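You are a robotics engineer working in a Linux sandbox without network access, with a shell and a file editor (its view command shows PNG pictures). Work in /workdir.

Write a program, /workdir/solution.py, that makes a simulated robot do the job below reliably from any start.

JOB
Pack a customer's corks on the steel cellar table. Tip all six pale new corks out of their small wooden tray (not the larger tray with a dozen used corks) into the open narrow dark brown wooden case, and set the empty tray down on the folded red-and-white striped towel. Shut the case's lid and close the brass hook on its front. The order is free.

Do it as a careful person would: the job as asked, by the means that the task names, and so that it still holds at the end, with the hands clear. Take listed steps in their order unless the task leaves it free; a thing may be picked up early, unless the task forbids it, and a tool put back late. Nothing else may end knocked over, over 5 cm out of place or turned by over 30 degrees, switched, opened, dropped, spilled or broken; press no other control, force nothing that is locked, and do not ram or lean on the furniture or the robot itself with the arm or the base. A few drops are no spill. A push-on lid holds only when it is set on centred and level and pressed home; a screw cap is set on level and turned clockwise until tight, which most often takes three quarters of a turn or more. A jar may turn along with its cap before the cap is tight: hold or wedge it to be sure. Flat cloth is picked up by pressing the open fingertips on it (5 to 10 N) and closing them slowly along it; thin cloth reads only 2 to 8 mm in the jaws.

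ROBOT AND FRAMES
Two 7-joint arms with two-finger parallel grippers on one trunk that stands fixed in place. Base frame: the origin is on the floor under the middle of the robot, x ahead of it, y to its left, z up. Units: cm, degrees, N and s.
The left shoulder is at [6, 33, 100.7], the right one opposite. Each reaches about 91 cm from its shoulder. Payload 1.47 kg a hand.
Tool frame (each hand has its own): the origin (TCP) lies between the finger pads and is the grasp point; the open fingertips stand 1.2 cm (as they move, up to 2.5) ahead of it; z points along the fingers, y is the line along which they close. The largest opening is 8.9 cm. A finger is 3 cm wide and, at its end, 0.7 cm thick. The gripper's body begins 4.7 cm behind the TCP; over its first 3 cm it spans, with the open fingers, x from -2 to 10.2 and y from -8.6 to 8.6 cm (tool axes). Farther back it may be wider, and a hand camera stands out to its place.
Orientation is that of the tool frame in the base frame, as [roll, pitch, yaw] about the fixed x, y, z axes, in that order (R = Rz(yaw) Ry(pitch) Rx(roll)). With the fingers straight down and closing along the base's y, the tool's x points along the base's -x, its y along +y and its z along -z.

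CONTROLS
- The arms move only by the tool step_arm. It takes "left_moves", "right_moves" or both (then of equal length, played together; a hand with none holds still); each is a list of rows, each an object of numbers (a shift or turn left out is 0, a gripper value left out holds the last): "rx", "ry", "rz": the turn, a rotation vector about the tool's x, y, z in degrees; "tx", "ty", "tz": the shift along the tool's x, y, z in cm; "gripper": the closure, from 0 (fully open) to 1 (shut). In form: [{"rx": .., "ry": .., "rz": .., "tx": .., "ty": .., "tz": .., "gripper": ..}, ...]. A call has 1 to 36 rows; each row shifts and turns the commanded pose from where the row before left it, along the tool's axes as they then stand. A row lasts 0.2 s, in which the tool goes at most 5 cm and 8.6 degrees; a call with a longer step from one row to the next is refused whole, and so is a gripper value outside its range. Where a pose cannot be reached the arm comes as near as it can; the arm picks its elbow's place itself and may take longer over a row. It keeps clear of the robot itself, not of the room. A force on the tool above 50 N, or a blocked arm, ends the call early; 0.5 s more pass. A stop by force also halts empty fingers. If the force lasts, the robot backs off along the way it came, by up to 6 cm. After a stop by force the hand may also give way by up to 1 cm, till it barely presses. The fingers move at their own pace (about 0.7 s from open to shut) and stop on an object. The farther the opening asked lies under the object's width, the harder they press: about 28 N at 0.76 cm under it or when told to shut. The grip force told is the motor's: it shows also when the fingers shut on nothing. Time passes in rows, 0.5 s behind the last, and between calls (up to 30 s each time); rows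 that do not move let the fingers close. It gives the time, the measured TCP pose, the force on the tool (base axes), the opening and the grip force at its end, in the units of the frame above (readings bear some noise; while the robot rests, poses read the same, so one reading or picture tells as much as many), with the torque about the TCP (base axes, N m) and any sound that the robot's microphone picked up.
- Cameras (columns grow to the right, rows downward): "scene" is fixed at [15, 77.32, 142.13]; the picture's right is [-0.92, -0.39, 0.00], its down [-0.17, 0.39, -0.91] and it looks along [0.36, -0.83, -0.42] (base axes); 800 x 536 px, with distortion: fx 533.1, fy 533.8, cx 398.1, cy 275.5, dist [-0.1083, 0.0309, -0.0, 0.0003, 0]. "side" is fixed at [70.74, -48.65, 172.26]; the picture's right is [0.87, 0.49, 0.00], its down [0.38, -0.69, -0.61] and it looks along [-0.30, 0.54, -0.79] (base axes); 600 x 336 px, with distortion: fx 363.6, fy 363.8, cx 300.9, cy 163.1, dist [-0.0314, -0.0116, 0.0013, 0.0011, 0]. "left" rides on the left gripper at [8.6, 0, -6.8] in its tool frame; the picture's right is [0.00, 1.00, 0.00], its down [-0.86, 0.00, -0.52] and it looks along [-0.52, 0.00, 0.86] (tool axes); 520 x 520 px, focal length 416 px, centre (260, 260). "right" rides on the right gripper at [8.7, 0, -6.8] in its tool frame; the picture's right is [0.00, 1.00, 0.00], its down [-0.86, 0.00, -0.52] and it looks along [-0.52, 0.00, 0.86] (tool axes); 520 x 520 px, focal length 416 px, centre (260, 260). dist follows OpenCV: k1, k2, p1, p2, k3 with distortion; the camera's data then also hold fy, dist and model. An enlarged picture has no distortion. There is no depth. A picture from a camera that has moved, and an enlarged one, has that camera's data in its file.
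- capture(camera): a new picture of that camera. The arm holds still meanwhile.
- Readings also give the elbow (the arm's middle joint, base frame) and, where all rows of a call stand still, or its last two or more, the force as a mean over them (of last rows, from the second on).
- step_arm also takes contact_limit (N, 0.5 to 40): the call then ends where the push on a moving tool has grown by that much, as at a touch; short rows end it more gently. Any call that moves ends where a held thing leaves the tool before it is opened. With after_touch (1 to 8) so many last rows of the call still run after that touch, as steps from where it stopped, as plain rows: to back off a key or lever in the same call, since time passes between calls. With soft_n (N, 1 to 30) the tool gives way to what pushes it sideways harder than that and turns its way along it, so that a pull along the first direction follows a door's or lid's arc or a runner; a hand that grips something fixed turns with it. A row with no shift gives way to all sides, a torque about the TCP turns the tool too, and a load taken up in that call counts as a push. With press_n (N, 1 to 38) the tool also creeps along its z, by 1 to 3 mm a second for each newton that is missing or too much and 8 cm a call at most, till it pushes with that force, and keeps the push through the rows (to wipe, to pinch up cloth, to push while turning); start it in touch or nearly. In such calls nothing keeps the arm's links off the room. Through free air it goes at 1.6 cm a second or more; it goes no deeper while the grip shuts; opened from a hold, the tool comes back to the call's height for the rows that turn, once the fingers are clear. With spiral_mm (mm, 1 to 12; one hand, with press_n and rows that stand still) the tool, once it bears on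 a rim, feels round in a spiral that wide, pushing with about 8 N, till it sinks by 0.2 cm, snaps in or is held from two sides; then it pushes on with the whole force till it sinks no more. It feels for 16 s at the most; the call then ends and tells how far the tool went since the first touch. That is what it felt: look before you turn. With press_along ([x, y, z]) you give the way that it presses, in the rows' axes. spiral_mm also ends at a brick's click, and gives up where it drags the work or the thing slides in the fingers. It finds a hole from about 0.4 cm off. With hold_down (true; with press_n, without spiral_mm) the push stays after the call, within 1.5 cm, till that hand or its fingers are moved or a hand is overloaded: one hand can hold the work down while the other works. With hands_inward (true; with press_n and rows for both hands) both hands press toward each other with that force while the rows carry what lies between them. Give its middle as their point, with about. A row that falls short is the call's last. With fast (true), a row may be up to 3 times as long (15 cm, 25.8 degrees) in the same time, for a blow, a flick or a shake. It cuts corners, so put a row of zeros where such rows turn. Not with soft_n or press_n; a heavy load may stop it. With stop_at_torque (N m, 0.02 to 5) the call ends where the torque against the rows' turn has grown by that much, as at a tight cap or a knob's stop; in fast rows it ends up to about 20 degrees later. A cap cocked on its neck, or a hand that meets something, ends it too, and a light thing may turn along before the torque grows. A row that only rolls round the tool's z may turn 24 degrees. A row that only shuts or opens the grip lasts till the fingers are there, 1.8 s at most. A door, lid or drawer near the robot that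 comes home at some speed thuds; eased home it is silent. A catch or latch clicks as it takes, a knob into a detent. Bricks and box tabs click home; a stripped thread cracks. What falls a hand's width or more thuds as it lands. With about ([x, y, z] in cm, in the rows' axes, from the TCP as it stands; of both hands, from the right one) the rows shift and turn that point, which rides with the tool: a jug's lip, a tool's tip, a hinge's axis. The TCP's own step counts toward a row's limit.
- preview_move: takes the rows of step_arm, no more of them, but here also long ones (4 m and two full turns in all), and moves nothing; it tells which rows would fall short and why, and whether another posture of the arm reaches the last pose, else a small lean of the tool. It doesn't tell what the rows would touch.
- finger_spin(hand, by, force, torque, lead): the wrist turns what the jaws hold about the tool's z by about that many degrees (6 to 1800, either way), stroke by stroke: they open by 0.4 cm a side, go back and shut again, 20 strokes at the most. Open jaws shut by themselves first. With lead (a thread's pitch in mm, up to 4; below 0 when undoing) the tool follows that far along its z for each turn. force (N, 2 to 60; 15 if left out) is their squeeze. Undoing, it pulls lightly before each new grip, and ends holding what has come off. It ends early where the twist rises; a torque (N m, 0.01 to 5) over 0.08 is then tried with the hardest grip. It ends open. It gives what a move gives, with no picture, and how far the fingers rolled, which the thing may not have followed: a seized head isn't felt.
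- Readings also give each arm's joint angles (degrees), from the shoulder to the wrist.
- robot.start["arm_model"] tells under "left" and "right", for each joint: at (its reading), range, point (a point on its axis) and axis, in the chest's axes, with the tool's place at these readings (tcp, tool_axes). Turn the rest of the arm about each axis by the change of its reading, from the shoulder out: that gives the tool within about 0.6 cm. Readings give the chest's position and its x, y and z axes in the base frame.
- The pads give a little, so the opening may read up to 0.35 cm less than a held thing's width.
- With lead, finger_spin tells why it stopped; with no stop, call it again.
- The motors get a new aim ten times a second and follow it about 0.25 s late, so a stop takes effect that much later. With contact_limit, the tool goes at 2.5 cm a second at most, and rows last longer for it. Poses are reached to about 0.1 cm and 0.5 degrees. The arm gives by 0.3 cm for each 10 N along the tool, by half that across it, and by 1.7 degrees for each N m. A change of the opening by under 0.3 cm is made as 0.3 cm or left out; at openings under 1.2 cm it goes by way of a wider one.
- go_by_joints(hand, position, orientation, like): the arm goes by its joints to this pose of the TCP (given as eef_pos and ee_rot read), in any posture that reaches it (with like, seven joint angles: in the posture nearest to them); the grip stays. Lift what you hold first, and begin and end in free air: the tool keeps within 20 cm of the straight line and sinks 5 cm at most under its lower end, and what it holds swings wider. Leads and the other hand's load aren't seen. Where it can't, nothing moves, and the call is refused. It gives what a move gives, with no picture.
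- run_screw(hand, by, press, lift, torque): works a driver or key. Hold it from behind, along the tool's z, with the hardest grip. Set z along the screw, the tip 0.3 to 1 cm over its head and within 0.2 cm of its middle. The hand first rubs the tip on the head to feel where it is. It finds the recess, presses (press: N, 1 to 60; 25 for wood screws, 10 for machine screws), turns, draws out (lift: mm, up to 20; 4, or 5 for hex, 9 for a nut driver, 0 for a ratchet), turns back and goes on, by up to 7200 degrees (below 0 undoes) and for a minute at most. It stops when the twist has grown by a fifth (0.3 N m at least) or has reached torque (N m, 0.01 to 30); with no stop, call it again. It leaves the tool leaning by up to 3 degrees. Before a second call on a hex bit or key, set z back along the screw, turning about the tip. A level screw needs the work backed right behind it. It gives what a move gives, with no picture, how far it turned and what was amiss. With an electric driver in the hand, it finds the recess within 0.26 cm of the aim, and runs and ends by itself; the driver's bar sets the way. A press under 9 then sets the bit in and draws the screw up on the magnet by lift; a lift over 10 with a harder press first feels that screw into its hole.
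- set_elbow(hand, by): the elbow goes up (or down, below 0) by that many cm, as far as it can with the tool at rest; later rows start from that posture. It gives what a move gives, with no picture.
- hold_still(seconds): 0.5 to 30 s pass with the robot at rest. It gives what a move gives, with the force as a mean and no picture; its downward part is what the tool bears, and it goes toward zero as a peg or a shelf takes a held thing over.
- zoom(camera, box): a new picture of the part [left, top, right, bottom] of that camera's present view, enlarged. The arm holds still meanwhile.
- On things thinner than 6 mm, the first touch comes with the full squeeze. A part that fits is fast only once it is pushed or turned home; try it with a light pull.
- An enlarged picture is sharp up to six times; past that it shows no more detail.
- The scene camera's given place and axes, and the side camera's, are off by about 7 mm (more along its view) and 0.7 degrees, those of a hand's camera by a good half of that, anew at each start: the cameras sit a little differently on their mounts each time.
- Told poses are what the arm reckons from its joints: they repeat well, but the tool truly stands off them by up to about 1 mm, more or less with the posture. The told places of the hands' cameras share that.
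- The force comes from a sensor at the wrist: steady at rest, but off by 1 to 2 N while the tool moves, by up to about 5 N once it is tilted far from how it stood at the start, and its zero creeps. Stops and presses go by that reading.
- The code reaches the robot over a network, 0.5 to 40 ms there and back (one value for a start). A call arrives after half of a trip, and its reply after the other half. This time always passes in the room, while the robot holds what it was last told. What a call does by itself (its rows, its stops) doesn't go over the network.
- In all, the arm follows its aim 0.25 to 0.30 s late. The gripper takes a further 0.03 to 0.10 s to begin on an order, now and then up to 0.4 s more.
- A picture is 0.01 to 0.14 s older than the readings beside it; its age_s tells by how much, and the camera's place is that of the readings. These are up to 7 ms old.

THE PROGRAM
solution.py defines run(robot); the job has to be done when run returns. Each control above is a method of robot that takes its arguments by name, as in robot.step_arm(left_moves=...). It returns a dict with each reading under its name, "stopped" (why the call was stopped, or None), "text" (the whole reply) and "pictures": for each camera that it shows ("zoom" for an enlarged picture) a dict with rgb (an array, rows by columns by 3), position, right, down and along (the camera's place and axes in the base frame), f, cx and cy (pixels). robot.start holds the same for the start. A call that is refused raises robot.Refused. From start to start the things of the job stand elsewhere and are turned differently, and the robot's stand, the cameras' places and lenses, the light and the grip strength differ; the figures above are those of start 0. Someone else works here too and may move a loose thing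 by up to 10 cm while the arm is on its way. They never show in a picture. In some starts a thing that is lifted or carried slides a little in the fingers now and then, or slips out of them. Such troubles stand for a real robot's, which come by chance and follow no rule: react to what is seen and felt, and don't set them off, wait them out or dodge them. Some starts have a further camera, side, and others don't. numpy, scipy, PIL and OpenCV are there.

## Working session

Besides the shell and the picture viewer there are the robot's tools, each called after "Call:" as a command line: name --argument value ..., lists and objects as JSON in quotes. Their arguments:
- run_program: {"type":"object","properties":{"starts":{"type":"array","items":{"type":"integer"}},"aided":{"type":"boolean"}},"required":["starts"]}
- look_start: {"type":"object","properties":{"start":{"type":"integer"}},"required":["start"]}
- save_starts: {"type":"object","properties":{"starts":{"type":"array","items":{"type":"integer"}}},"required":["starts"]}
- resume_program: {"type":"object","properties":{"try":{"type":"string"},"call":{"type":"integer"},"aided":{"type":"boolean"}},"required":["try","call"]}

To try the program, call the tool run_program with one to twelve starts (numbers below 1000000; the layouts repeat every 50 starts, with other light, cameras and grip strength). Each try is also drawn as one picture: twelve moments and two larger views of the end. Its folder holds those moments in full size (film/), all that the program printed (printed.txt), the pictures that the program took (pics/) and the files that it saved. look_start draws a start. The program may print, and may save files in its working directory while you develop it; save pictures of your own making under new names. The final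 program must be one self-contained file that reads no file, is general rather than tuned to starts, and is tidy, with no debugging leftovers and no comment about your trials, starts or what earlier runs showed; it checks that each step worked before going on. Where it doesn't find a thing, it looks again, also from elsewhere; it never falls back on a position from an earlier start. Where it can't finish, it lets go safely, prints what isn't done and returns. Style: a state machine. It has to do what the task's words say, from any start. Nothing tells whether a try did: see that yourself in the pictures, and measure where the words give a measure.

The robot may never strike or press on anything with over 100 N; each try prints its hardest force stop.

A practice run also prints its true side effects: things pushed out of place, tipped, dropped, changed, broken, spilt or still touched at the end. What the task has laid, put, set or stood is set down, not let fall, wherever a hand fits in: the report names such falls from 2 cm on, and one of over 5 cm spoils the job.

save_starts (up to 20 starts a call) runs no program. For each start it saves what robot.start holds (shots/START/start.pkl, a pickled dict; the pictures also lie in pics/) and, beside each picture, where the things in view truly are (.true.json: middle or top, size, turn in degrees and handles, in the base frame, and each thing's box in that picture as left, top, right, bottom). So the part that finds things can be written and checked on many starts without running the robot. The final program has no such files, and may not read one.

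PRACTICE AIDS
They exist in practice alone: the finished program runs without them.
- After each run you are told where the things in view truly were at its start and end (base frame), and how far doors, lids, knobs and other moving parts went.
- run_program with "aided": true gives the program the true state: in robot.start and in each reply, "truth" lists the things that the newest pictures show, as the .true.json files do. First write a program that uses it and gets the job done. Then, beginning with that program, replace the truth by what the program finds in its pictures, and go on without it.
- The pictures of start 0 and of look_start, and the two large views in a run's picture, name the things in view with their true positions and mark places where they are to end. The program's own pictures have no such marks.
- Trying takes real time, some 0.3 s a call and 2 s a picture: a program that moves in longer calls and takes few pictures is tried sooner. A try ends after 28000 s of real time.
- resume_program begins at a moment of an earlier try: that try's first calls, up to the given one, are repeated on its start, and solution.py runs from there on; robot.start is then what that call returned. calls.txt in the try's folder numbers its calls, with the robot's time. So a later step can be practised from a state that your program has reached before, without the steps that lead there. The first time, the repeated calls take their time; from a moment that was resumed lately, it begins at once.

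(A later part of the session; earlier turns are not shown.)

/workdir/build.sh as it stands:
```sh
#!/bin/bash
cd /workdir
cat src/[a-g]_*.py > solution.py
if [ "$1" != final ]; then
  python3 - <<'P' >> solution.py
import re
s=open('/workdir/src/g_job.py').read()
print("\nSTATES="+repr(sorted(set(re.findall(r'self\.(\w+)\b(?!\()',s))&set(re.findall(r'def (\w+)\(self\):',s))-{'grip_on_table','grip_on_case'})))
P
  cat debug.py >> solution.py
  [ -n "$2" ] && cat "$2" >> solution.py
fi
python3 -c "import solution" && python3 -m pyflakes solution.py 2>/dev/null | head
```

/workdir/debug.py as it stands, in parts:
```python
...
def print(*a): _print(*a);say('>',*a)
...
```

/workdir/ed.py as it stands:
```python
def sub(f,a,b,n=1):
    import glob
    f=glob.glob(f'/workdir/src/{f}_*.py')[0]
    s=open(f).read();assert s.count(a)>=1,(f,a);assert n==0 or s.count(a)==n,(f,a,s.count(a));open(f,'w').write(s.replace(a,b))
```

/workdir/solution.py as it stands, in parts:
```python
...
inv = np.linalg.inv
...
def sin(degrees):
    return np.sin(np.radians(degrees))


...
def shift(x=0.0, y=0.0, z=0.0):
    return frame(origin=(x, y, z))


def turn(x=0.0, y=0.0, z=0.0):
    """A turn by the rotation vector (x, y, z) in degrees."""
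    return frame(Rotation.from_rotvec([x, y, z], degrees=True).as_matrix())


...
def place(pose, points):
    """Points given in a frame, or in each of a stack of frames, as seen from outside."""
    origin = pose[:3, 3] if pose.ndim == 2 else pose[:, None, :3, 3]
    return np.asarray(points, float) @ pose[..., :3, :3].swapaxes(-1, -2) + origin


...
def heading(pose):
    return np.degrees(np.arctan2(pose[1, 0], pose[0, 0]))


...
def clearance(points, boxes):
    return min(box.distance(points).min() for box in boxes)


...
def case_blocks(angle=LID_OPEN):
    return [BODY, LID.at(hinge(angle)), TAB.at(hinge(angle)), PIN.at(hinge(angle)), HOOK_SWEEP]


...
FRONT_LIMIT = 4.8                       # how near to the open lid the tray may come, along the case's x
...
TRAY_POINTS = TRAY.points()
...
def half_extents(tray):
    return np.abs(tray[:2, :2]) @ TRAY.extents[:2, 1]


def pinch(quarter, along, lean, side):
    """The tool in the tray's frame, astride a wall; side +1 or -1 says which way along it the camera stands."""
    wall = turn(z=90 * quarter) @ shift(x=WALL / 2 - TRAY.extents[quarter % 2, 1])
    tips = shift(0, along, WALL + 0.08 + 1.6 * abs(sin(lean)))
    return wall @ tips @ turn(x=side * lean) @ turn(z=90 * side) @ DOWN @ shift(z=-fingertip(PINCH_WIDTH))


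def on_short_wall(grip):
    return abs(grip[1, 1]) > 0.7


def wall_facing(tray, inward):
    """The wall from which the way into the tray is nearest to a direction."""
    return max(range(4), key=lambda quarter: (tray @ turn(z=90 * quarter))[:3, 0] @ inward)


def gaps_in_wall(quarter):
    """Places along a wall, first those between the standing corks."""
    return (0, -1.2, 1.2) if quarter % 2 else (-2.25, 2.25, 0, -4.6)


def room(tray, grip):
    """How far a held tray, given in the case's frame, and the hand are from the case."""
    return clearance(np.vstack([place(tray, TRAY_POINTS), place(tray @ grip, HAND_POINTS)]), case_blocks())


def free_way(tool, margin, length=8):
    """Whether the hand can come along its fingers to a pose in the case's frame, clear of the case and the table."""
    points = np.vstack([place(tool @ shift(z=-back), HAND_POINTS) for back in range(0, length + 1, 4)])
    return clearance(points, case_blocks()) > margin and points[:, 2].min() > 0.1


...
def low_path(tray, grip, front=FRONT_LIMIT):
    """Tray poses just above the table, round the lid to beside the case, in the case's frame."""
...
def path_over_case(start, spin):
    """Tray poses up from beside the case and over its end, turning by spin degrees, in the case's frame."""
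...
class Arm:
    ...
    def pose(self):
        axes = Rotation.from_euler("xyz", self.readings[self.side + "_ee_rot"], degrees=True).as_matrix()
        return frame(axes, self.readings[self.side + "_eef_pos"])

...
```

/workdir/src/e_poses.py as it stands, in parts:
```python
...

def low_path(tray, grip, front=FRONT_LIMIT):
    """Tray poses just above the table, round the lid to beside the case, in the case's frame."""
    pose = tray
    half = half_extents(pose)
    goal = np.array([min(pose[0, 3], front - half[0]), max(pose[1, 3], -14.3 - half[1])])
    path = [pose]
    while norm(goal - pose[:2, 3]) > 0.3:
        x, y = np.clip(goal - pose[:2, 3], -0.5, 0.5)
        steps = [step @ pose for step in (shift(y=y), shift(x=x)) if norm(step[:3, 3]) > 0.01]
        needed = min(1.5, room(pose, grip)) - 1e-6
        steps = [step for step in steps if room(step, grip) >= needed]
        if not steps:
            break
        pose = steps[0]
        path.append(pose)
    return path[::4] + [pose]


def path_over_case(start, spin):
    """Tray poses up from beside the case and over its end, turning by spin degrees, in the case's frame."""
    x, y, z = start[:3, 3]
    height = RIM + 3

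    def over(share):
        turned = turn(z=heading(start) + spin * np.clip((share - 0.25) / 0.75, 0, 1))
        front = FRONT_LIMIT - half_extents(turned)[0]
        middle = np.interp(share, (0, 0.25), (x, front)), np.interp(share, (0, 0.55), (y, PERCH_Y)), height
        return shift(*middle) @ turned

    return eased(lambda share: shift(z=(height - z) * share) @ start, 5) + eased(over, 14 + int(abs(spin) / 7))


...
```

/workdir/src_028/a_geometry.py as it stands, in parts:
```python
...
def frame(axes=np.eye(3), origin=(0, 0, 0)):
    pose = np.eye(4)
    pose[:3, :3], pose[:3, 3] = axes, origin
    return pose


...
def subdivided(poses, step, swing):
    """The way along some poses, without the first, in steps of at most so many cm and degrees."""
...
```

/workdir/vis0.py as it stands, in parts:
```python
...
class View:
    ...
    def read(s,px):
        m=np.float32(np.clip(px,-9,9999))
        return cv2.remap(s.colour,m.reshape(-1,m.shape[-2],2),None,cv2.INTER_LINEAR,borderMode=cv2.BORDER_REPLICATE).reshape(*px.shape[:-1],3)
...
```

View /workdir/v/a.png

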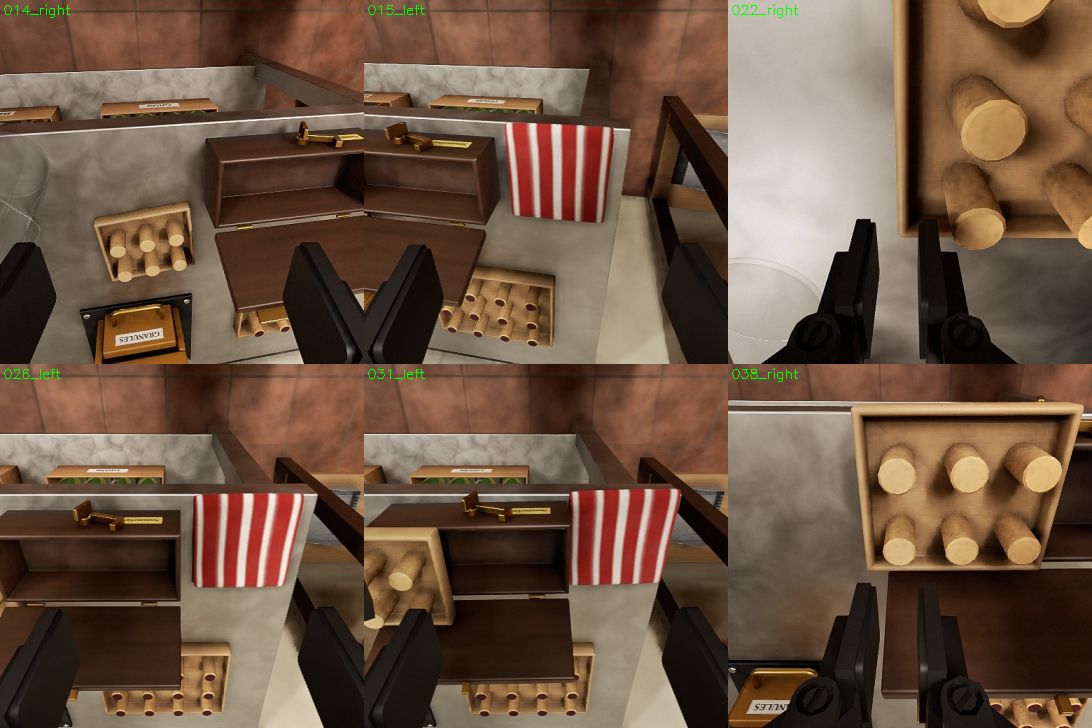

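```bash
cd /workdir && cat > t35.py <<'E'
from solution import *
case=shift(55.5,-2,88)
for tray in (shift(67.7,-23.9,88)@turn(z=5),shift(67.7,-23.9,88)@turn(z=95)):
  T=inv(case)@tray
  wall=wall_facing(T,X)
  for along in gaps_in_wall(wall)[:1]:
    grip=pinch(wall,along,0,1)
    print('wall',wall,'short',on_short_wall(grip),'free',free_way(T@grip,1),'half',half_extents(T))
    low=low_path(shift(z=1.8)@T,grip)
    spared=0
    spin=90*on_short_wall(grip)-heading(low[-1]@grip@turn(z=90))
    path=low+path_over_case(low[-1],spin)
    print(len(low),spin)
    for p in path: print(p[:3,3].round(1),round(heading(p)),round(room(p,grip),1),end=' | ')
    print()
E
python3 t35.py
```

```text
wall 0 short False free False half [7.12893361 8.03797256]
7 -5.0
[ 12.2 -21.9   1.8] 5 0.6 | [ 10.2 -21.9   1.8] 5 2.2 | [  8.2 -21.9   1.8] 5 2.1 | [  6.2 -21.9   1.8] 5 1.9 | [  4.2 -21.9   1.8] 5 1.8 | [  2.2 -21.9   1.8] 5 1.6 | [  1.2 -21.9   1.8] 5 1.5 | [  1.2 -21.9   2.7] 5 1.5 | [  1.2 -21.9   4.9] 5 1.4 | [  1.2 -21.9   7.4] 5 1.4 | [  1.2 -21.9   9.6] 5 1.4 | [  1.2 -21.9  10.5] 5 1.4 | [  1.  -21.5  10.5] 5 1.0 | [  0.4 -20.3  10.5] 5 0.3 | [ -0.5 -18.6  10.5] 5 1.0 | [ -1.6 -16.3  10.5] 5 1.9 | [ -2.3 -13.7  10.5] 5 2.3 | [ -2.2 -10.9  10.5] 4 2.0 | [-2.1 -7.9 10.5] 3 1.8 | [-2.  -6.5 10.5] 3 1.7 | [-2.  -6.5 10.5] 2 1.7 | [-1.9 -6.5 10.5] 1 1.7 | [-1.8 -6.5 10.5] 1 1.7 | [-1.7 -6.5 10.5] 0 1.7 | [-1.7 -6.5 10.5] 0 1.6 | [-1.7 -6.5 10.5] 0 1.6 | 
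wall 3 short True free False half [8.03797256 7.12893361]
10 85.00000000000001
[ 12.2 -21.9   1.8] 95 1.3 | [ 10.7 -21.4   1.8] 95 2.7 | [  8.7 -21.4   1.8] 95 2.7 | [  6.7 -21.4   1.8] 95 2.5 | [  4.7 -21.4   1.8] 95 2.3 | [  2.7 -21.4   1.8] 95 2.2 | [  0.7 -21.4   1.8] 95 2.0 | [ -1.3 -21.4   1.8] 95 1.8 | [ -3.2 -21.4   1.8] 95 1.8 | [ -3.2 -21.4   1.8] 95 1.8 | [ -3.2 -21.4   2.7] 95 1.8 | [ -3.2 -21.4   4.9] 95 1.8 | [ -3.2 -21.4   7.4] 95 1.8 | [ -3.2 -21.4   9.6] 95 2.8 | [ -3.2 -21.4  10.5] 95 3.3 | [ -3.2 -21.3  10.5] 95 3.2 | [ -3.2 -21.   10.5] 95 3.1 | [ -3.2 -20.4  10.5] 95 2.9 | [ -3.2 -19.7  10.5] 95 2.7 | [ -3.2 -18.8  10.5] 95 2.7 | [ -3.2 -17.8  10.5] 95 2.6 | [ -3.2 -16.6  10.5] 95 2.5 | [ -3.2 -15.3  10.5] 95 2.4 | [ -3.5 -13.9  10.5] 98 2.5 | [ -4.1 -12.5  10.5] 104 2.7 | [ -4.5 -11.   10.5] 110 2.2 | [-4.8 -9.4 10.5] 117 1.6 | [-5.  -7.9 10.5] 123 1.6 | [-5.1 -6.5 10.5] 130 1.6 | [-5.1 -6.5 10.5] 136 1.6 | [-4.9 -6.5 10.5] 143 1.6 | [-4.7 -6.5 10.5] 149 1.6 | [-4.3 -6.5 10.5] 154 1.6 | [-3.9 -6.5 10.5] 160 1.6 | [-3.5 -6.5 10.5] 165 1.6 | [-3.  -6.5 10.5] 169 1.6 | [-2.6 -6.5 10.5] 173 1.6 | [-2.2 -6.5 10.5] 176 1.6 | [-1.9 -6.5 10.5] 178 1.6 | [-1.8 -6.5 10.5] 180 1.6 | [-1.7 -6.5 10.5] 180 1.6 | 
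```

View /workdir/v/b.png

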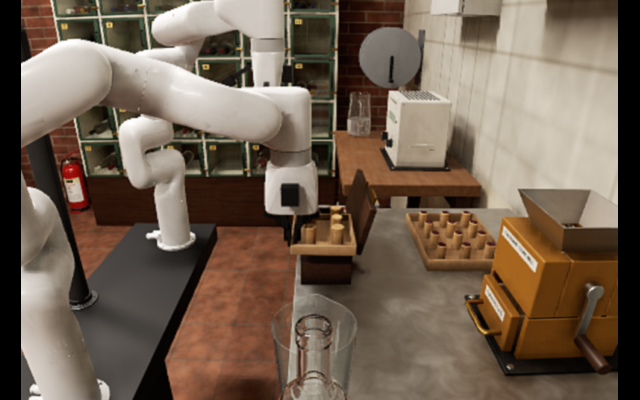

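```bash
cd /workdir && cat > t36.py <<'E'
from solution import *
import sys
rng=np.random.default_rng(1)
rows=[]
def plan(T,depth=0):
    grips=[pinch(wall_facing(T,X),a,l,1) for l in(0,15,30) for a in gaps_in_wall(wall_facing(T,X))]+[pinch(wall_facing(T,Y),a,l,1) for l in(0,-20,-40) for a in gaps_in_wall(wall_facing(T,Y))]
    grip=next((g for g in grips if free_way(T@g,1)),None)
    if grip is None: return None
    cramped=grip[2,0]>sin(5)
    low=low_path(shift(z=1.8)@T,grip,FRONT_LIMIT+3*cramped)
    r0=min(room(p,grip) for p in low[1:])
    if cramped and depth<2:
        r=plan(shift(z=-1.8)@low[-1],depth+1);return r and (min(r0,r[0]),)+r[1:]
    spin=90*on_short_wall(grip)-heading(low[-1]@grip@turn(z=90))
    path=path_over_case(low[-1],spin)
    return r0,min(room(p,grip) for p in path),low[-1][0,3]+half_extents(low[-1])[0]-FRONT_LIMIT,depth
while len(rows)<int(sys.argv[1]):
    T=shift(rng.uniform(-19,15),rng.uniform(-29,-20.5),0)@turn(z=rng.uniform(0,180))
    if clearance(place(T,TRAY_POINTS),case_blocks())<.8: continue
    r=plan(T);rows.append((*T[:2,3],heading(T),*(r or (np.nan,)*4)))
A=np.array(rows);np.set_printoptions(suppress=True,linewidth=150)
print('none',np.isnan(A[:,3]).sum(),'stalled',(A[:,5]>.5).sum(),'over<1.2',(A[:,4]<1.2).sum(),'low<1',(A[:,3]<1).sum(),'cramped',(A[:,6]>0).sum(),(A[:,6]>1).sum())
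print(A[np.argsort(A[:,4])[:6]].round(1));print(A[np.argsort(A[:,3])[:3]].round(1))
E
python3 t36.py 250; python3 - <<'E'
from ed import sub
sub('e','''    goal = np.array([min(pose[0, 3], front - half[0]), max(pose[1, 3], -14.3 - half[1])])
''','''    goal = np.array([min(pose[0, 3], front - half[0]), pose[1, 3] if pose[1, 3] > -12.5 else -14.4 - half[1]])
''')
E
./build.sh final; python3 t36.py 250
```

```text
none 0 stalled 30 over<1.2 34 low<1 8 cramped 9 3
[[  9.1 -21.5 118.9   1.7   0.   11.    0. ]
 [ 14.  -22.4 142.4   1.8   0.   18.5   0. ]
 [ 13.4 -22.2 120.9   1.6   0.    9.9   0. ]
 [  9.7 -21.    4.1   1.3   0.   11.4   0. ]
 [  8.6 -21.1 119.6   1.6   0.   11.6   0. ]
 [ 13.9 -25.1 150.7   1.6   0.   17.9   0. ]]
[[  3.6 -21.1   8.1   0.8   0.    6.3   0. ]
 [  1.6 -22.8  23.5   0.8   0.8   0.3   0. ]
 [  2.5 -22.  167.9   0.8   1.3   0.1   0. ]]
none 0 stalled 11 over<1.2 11 low<1 1 cramped 9 1
[[ 14.  -22.4 142.4   1.8   0.   17.    0. ]
 [ 13.9 -25.1 150.7   1.7   0.   17.9   0. ]
 [ 14.7 -28.6 148.8   1.9   0.   17.9   0. ]
 [ 14.4 -22.8 149.5   1.9   0.   18.    0. ]
 [ 14.6 -25.5  54.    1.7   0.1  18.7   0. ]
 [ 15.  -26.8 152.8   1.8   0.1  18.4   0. ]]
[[ 12.  -24.6  54.7   1.    0.9  17.1   2. ]
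 [ 10.4 -27.8 155.1   1.5   1.6   0.1   0. ]
 [  7.8 -27.4 144.4   1.5   1.6   0.1   0. ]]
```

```bash
cd /workdir && python3 - <<'E'
s=open('src/e_poses.py').read()
a=s.index('def low_path');b=s.index('def path_over_case')
s=s[:a]+'''def low_path(tray, grip, front=FRONT_LIMIT):
    """Tray poses just above the table, round the lid to beside the case, in the case's frame."""
    (x, y), half = tray[:2, 3], half_extents(tray)
    if y > -12.5 and x < 8:
        return [tray]

    def beside(ahead):
        poses = [shift(ahead, -14.4 - half[1] - aside - y) @ tray for aside in np.arange(0, 6, 0.25)]
        return next((pose for pose in poses if room(pose, grip) > 1.5), poses[-1])

    way = min(0, front - half[0] - x)
    return subdivided([tray, *map(beside, np.linspace(0, way, 1 + int(np.ceil(-way / 2))))], 2, 8)


'''+s[b:]
open('src/e_poses.py','w').write(s)
t=open('t36.py').read().replace('low[1:])','low[len(low)>1:])').replace("(A[:,5]>.5).sum()","(A[:,5]>.5).sum()")
t=t.replace("low[-1][0,3]+half_extents(low[-1])[0]-FRONT_LIMIT,depth","low[-1][1,3]+half_extents(low[-1])[1]+14.4,depth").replace("(A[:,5]>.5)","(A[:,5]<-.5)")
open('t36.py','w').write(t)
E
./build.sh final; time python3 t36.py 400
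```

```text
none 0 stalled 0 over<1.2 0 low<1 2 cramped 15 0
[[ 11.3 -25.2  76.9   1.2   1.6  -0.    1. ]
 [ 14.8 -23.5  70.1   1.5   1.6  -0.    1. ]
 [ 11.  -23.2 107.2   1.9   1.6   0.    0. ]
 [ -7.8 -22.3  54.6   4.    1.6   0.    0. ]
 [ -3.6 -27.9  72.6   2.8   1.6   0.    0. ]
 [-12.1 -26.8 135.1   5.5   1.6   0.    0. ]]
[[ 13.8 -27.7  86.8   0.7   1.6  -0.    0. ]
 [ 14.6 -25.5  54.    1.    1.6   0.    0. ]
 [ 13.  -27.   72.6   1.1   1.6   0.    0. ]]
real	0m18.408s
user	0m18.385s
sys	0m0.167s
```

```bash
cd /workdir && cat > t37.py <<'E'
from solution import *
for x,y,a in((13.8,-27.7,86.8),(14.6,-25.5,54),(12.2,-21.9,5),(0,-22,90),(-18,-29,88)):
    T=shift(x,y,0)@turn(z=a)
    grips=[pinch(wall_facing(T,X),a,l,1) for l in(0,15,30) for a in gaps_in_wall(wall_facing(T,X))]
    grip=next(g for g in grips if free_way(T@g,1))
    print(round(room(T,grip),1),[(*p[:2,3].round(1).tolist(),round(float(room(p,grip)),1)) for p in low_path(shift(z=1.8)@T,grip,FRONT_LIMIT+3*(grip[2,0]>sin(5)))])
E
python3 t37.py
```

```text
3.2 [(13.8, -26.1, 1.6), (11.9, -26.1, 1.6), (11.3, -24.5, 0.7), (10.7, -22.9, 1.3), (10.1, -21.3, 1.9), (8.2, -21.3, 1.9), (6.3, -21.3, 1.9), (4.4, -21.3, 1.9), (2.6, -21.3, 1.9), (0.7, -21.3, 2.0), (-1.2, -21.3, 2.1), (-3.1, -21.3, 2.2)]
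2.6 [(14.6, -24.6, 1.7), (13.6, -24.8, 2.2), (12.6, -25.1, 1.6), (11.6, -26.4, 1.5), (10.7, -27.8, 1.5), (9.7, -28.2, 1.3), (8.7, -28.6, 1.7), (6.7, -28.6, 1.7), (5.7, -27.9, 1.5), (4.8, -27.3, 1.6), (3.8, -25.7, 1.0), (2.8, -24.1, 1.9), (0.8, -24.1, 1.9), (-1.2, -24.1, 1.9), (-3.1, -24.1, 1.9), (-5.1, -24.1, 2.6)]
2.5 [(12.2, -22.4, 3.0), (10.4, -22.4, 2.8), (8.6, -22.4, 2.7), (6.8, -22.4, 2.5), (4.9, -22.4, 2.4), (3.1, -22.4, 2.2), (1.3, -22.4, 2.1), (-0.5, -22.4, 1.9), (-2.3, -22.4, 1.9)]
2.2 [(0.0, -20.9, 1.9), (-1.4, -20.9, 1.9), (-2.7, -20.9, 1.9)]
11.3 [(-18.0, -27.0, 9.6), (-18.0, -25.1, 7.9), (-18.0, -23.1, 6.5), (-18.0, -21.2, 5.4)]
```

```bash
cd /workdir && python3 - <<'E'
from ed import sub
sub('e','''        return next((pose for pose in poses if room(pose, grip) > 1.5), poses[-1])
''','''        free = (pose for pose in poses if all(room(shift(x=step) @ pose, grip) > 1.5 for step in (-1.5, 0, 1.5)))
        return next(free, poses[-1])
''')
E
./build.sh final; python3 t37.py; time python3 t36.py 400 | head -1; awk 'length>120' solution.py; rm -rf src_031; cp -r src src_031
```

```text
3.2 [(13.8, -26.1, 1.6), (11.9, -26.1, 1.6), (10.1, -26.1, 2.5), (9.4, -24.5, 2.5), (8.8, -22.9, 3.1), (8.2, -21.3, 1.9), (6.3, -21.3, 1.9), (4.4, -21.3, 1.9), (2.6, -21.3, 1.9), (0.7, -21.3, 2.0), (-1.2, -21.3, 2.1), (-3.1, -21.3, 2.2)]
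2.6 [(14.6, -24.6, 1.7), (13.6, -25.9, 2.8), (12.6, -27.3, 2.8), (11.6, -27.9, 2.4), (10.7, -28.6, 2.1), (8.7, -28.6, 1.7), (6.7, -28.6, 1.7), (4.8, -28.3, 2.3), (3.8, -27.7, 2.4), (2.8, -27.1, 2.5), (1.8, -25.6, 2.8), (0.8, -24.1, 1.9), (-1.2, -24.1, 1.9), (-3.1, -24.1, 1.9), (-5.1, -24.1, 2.6)]
2.5 [(12.2, -22.4, 3.0), (10.4, -22.4, 2.8), (8.6, -22.4, 2.7), (6.8, -22.4, 2.5), (4.9, -22.4, 2.4), (3.1, -22.4, 2.2), (1.3, -22.4, 2.1), (-0.5, -22.4, 1.9), (-2.3, -22.4, 1.9)]
2.2 [(0.0, -20.9, 1.9), (-1.4, -20.9, 1.9), (-2.7, -20.9, 1.9)]
11.3 [(-18.0, -27.0, 9.6), (-18.0, -25.1, 7.9), (-18.0, -23.1, 6.5), (-18.0, -21.2, 5.4)]
none 0 stalled 0 over<1.2 0 low<1 0 cramped 15 0
real	0m16.164s
user	0m16.217s
sys	0m0.145s
```

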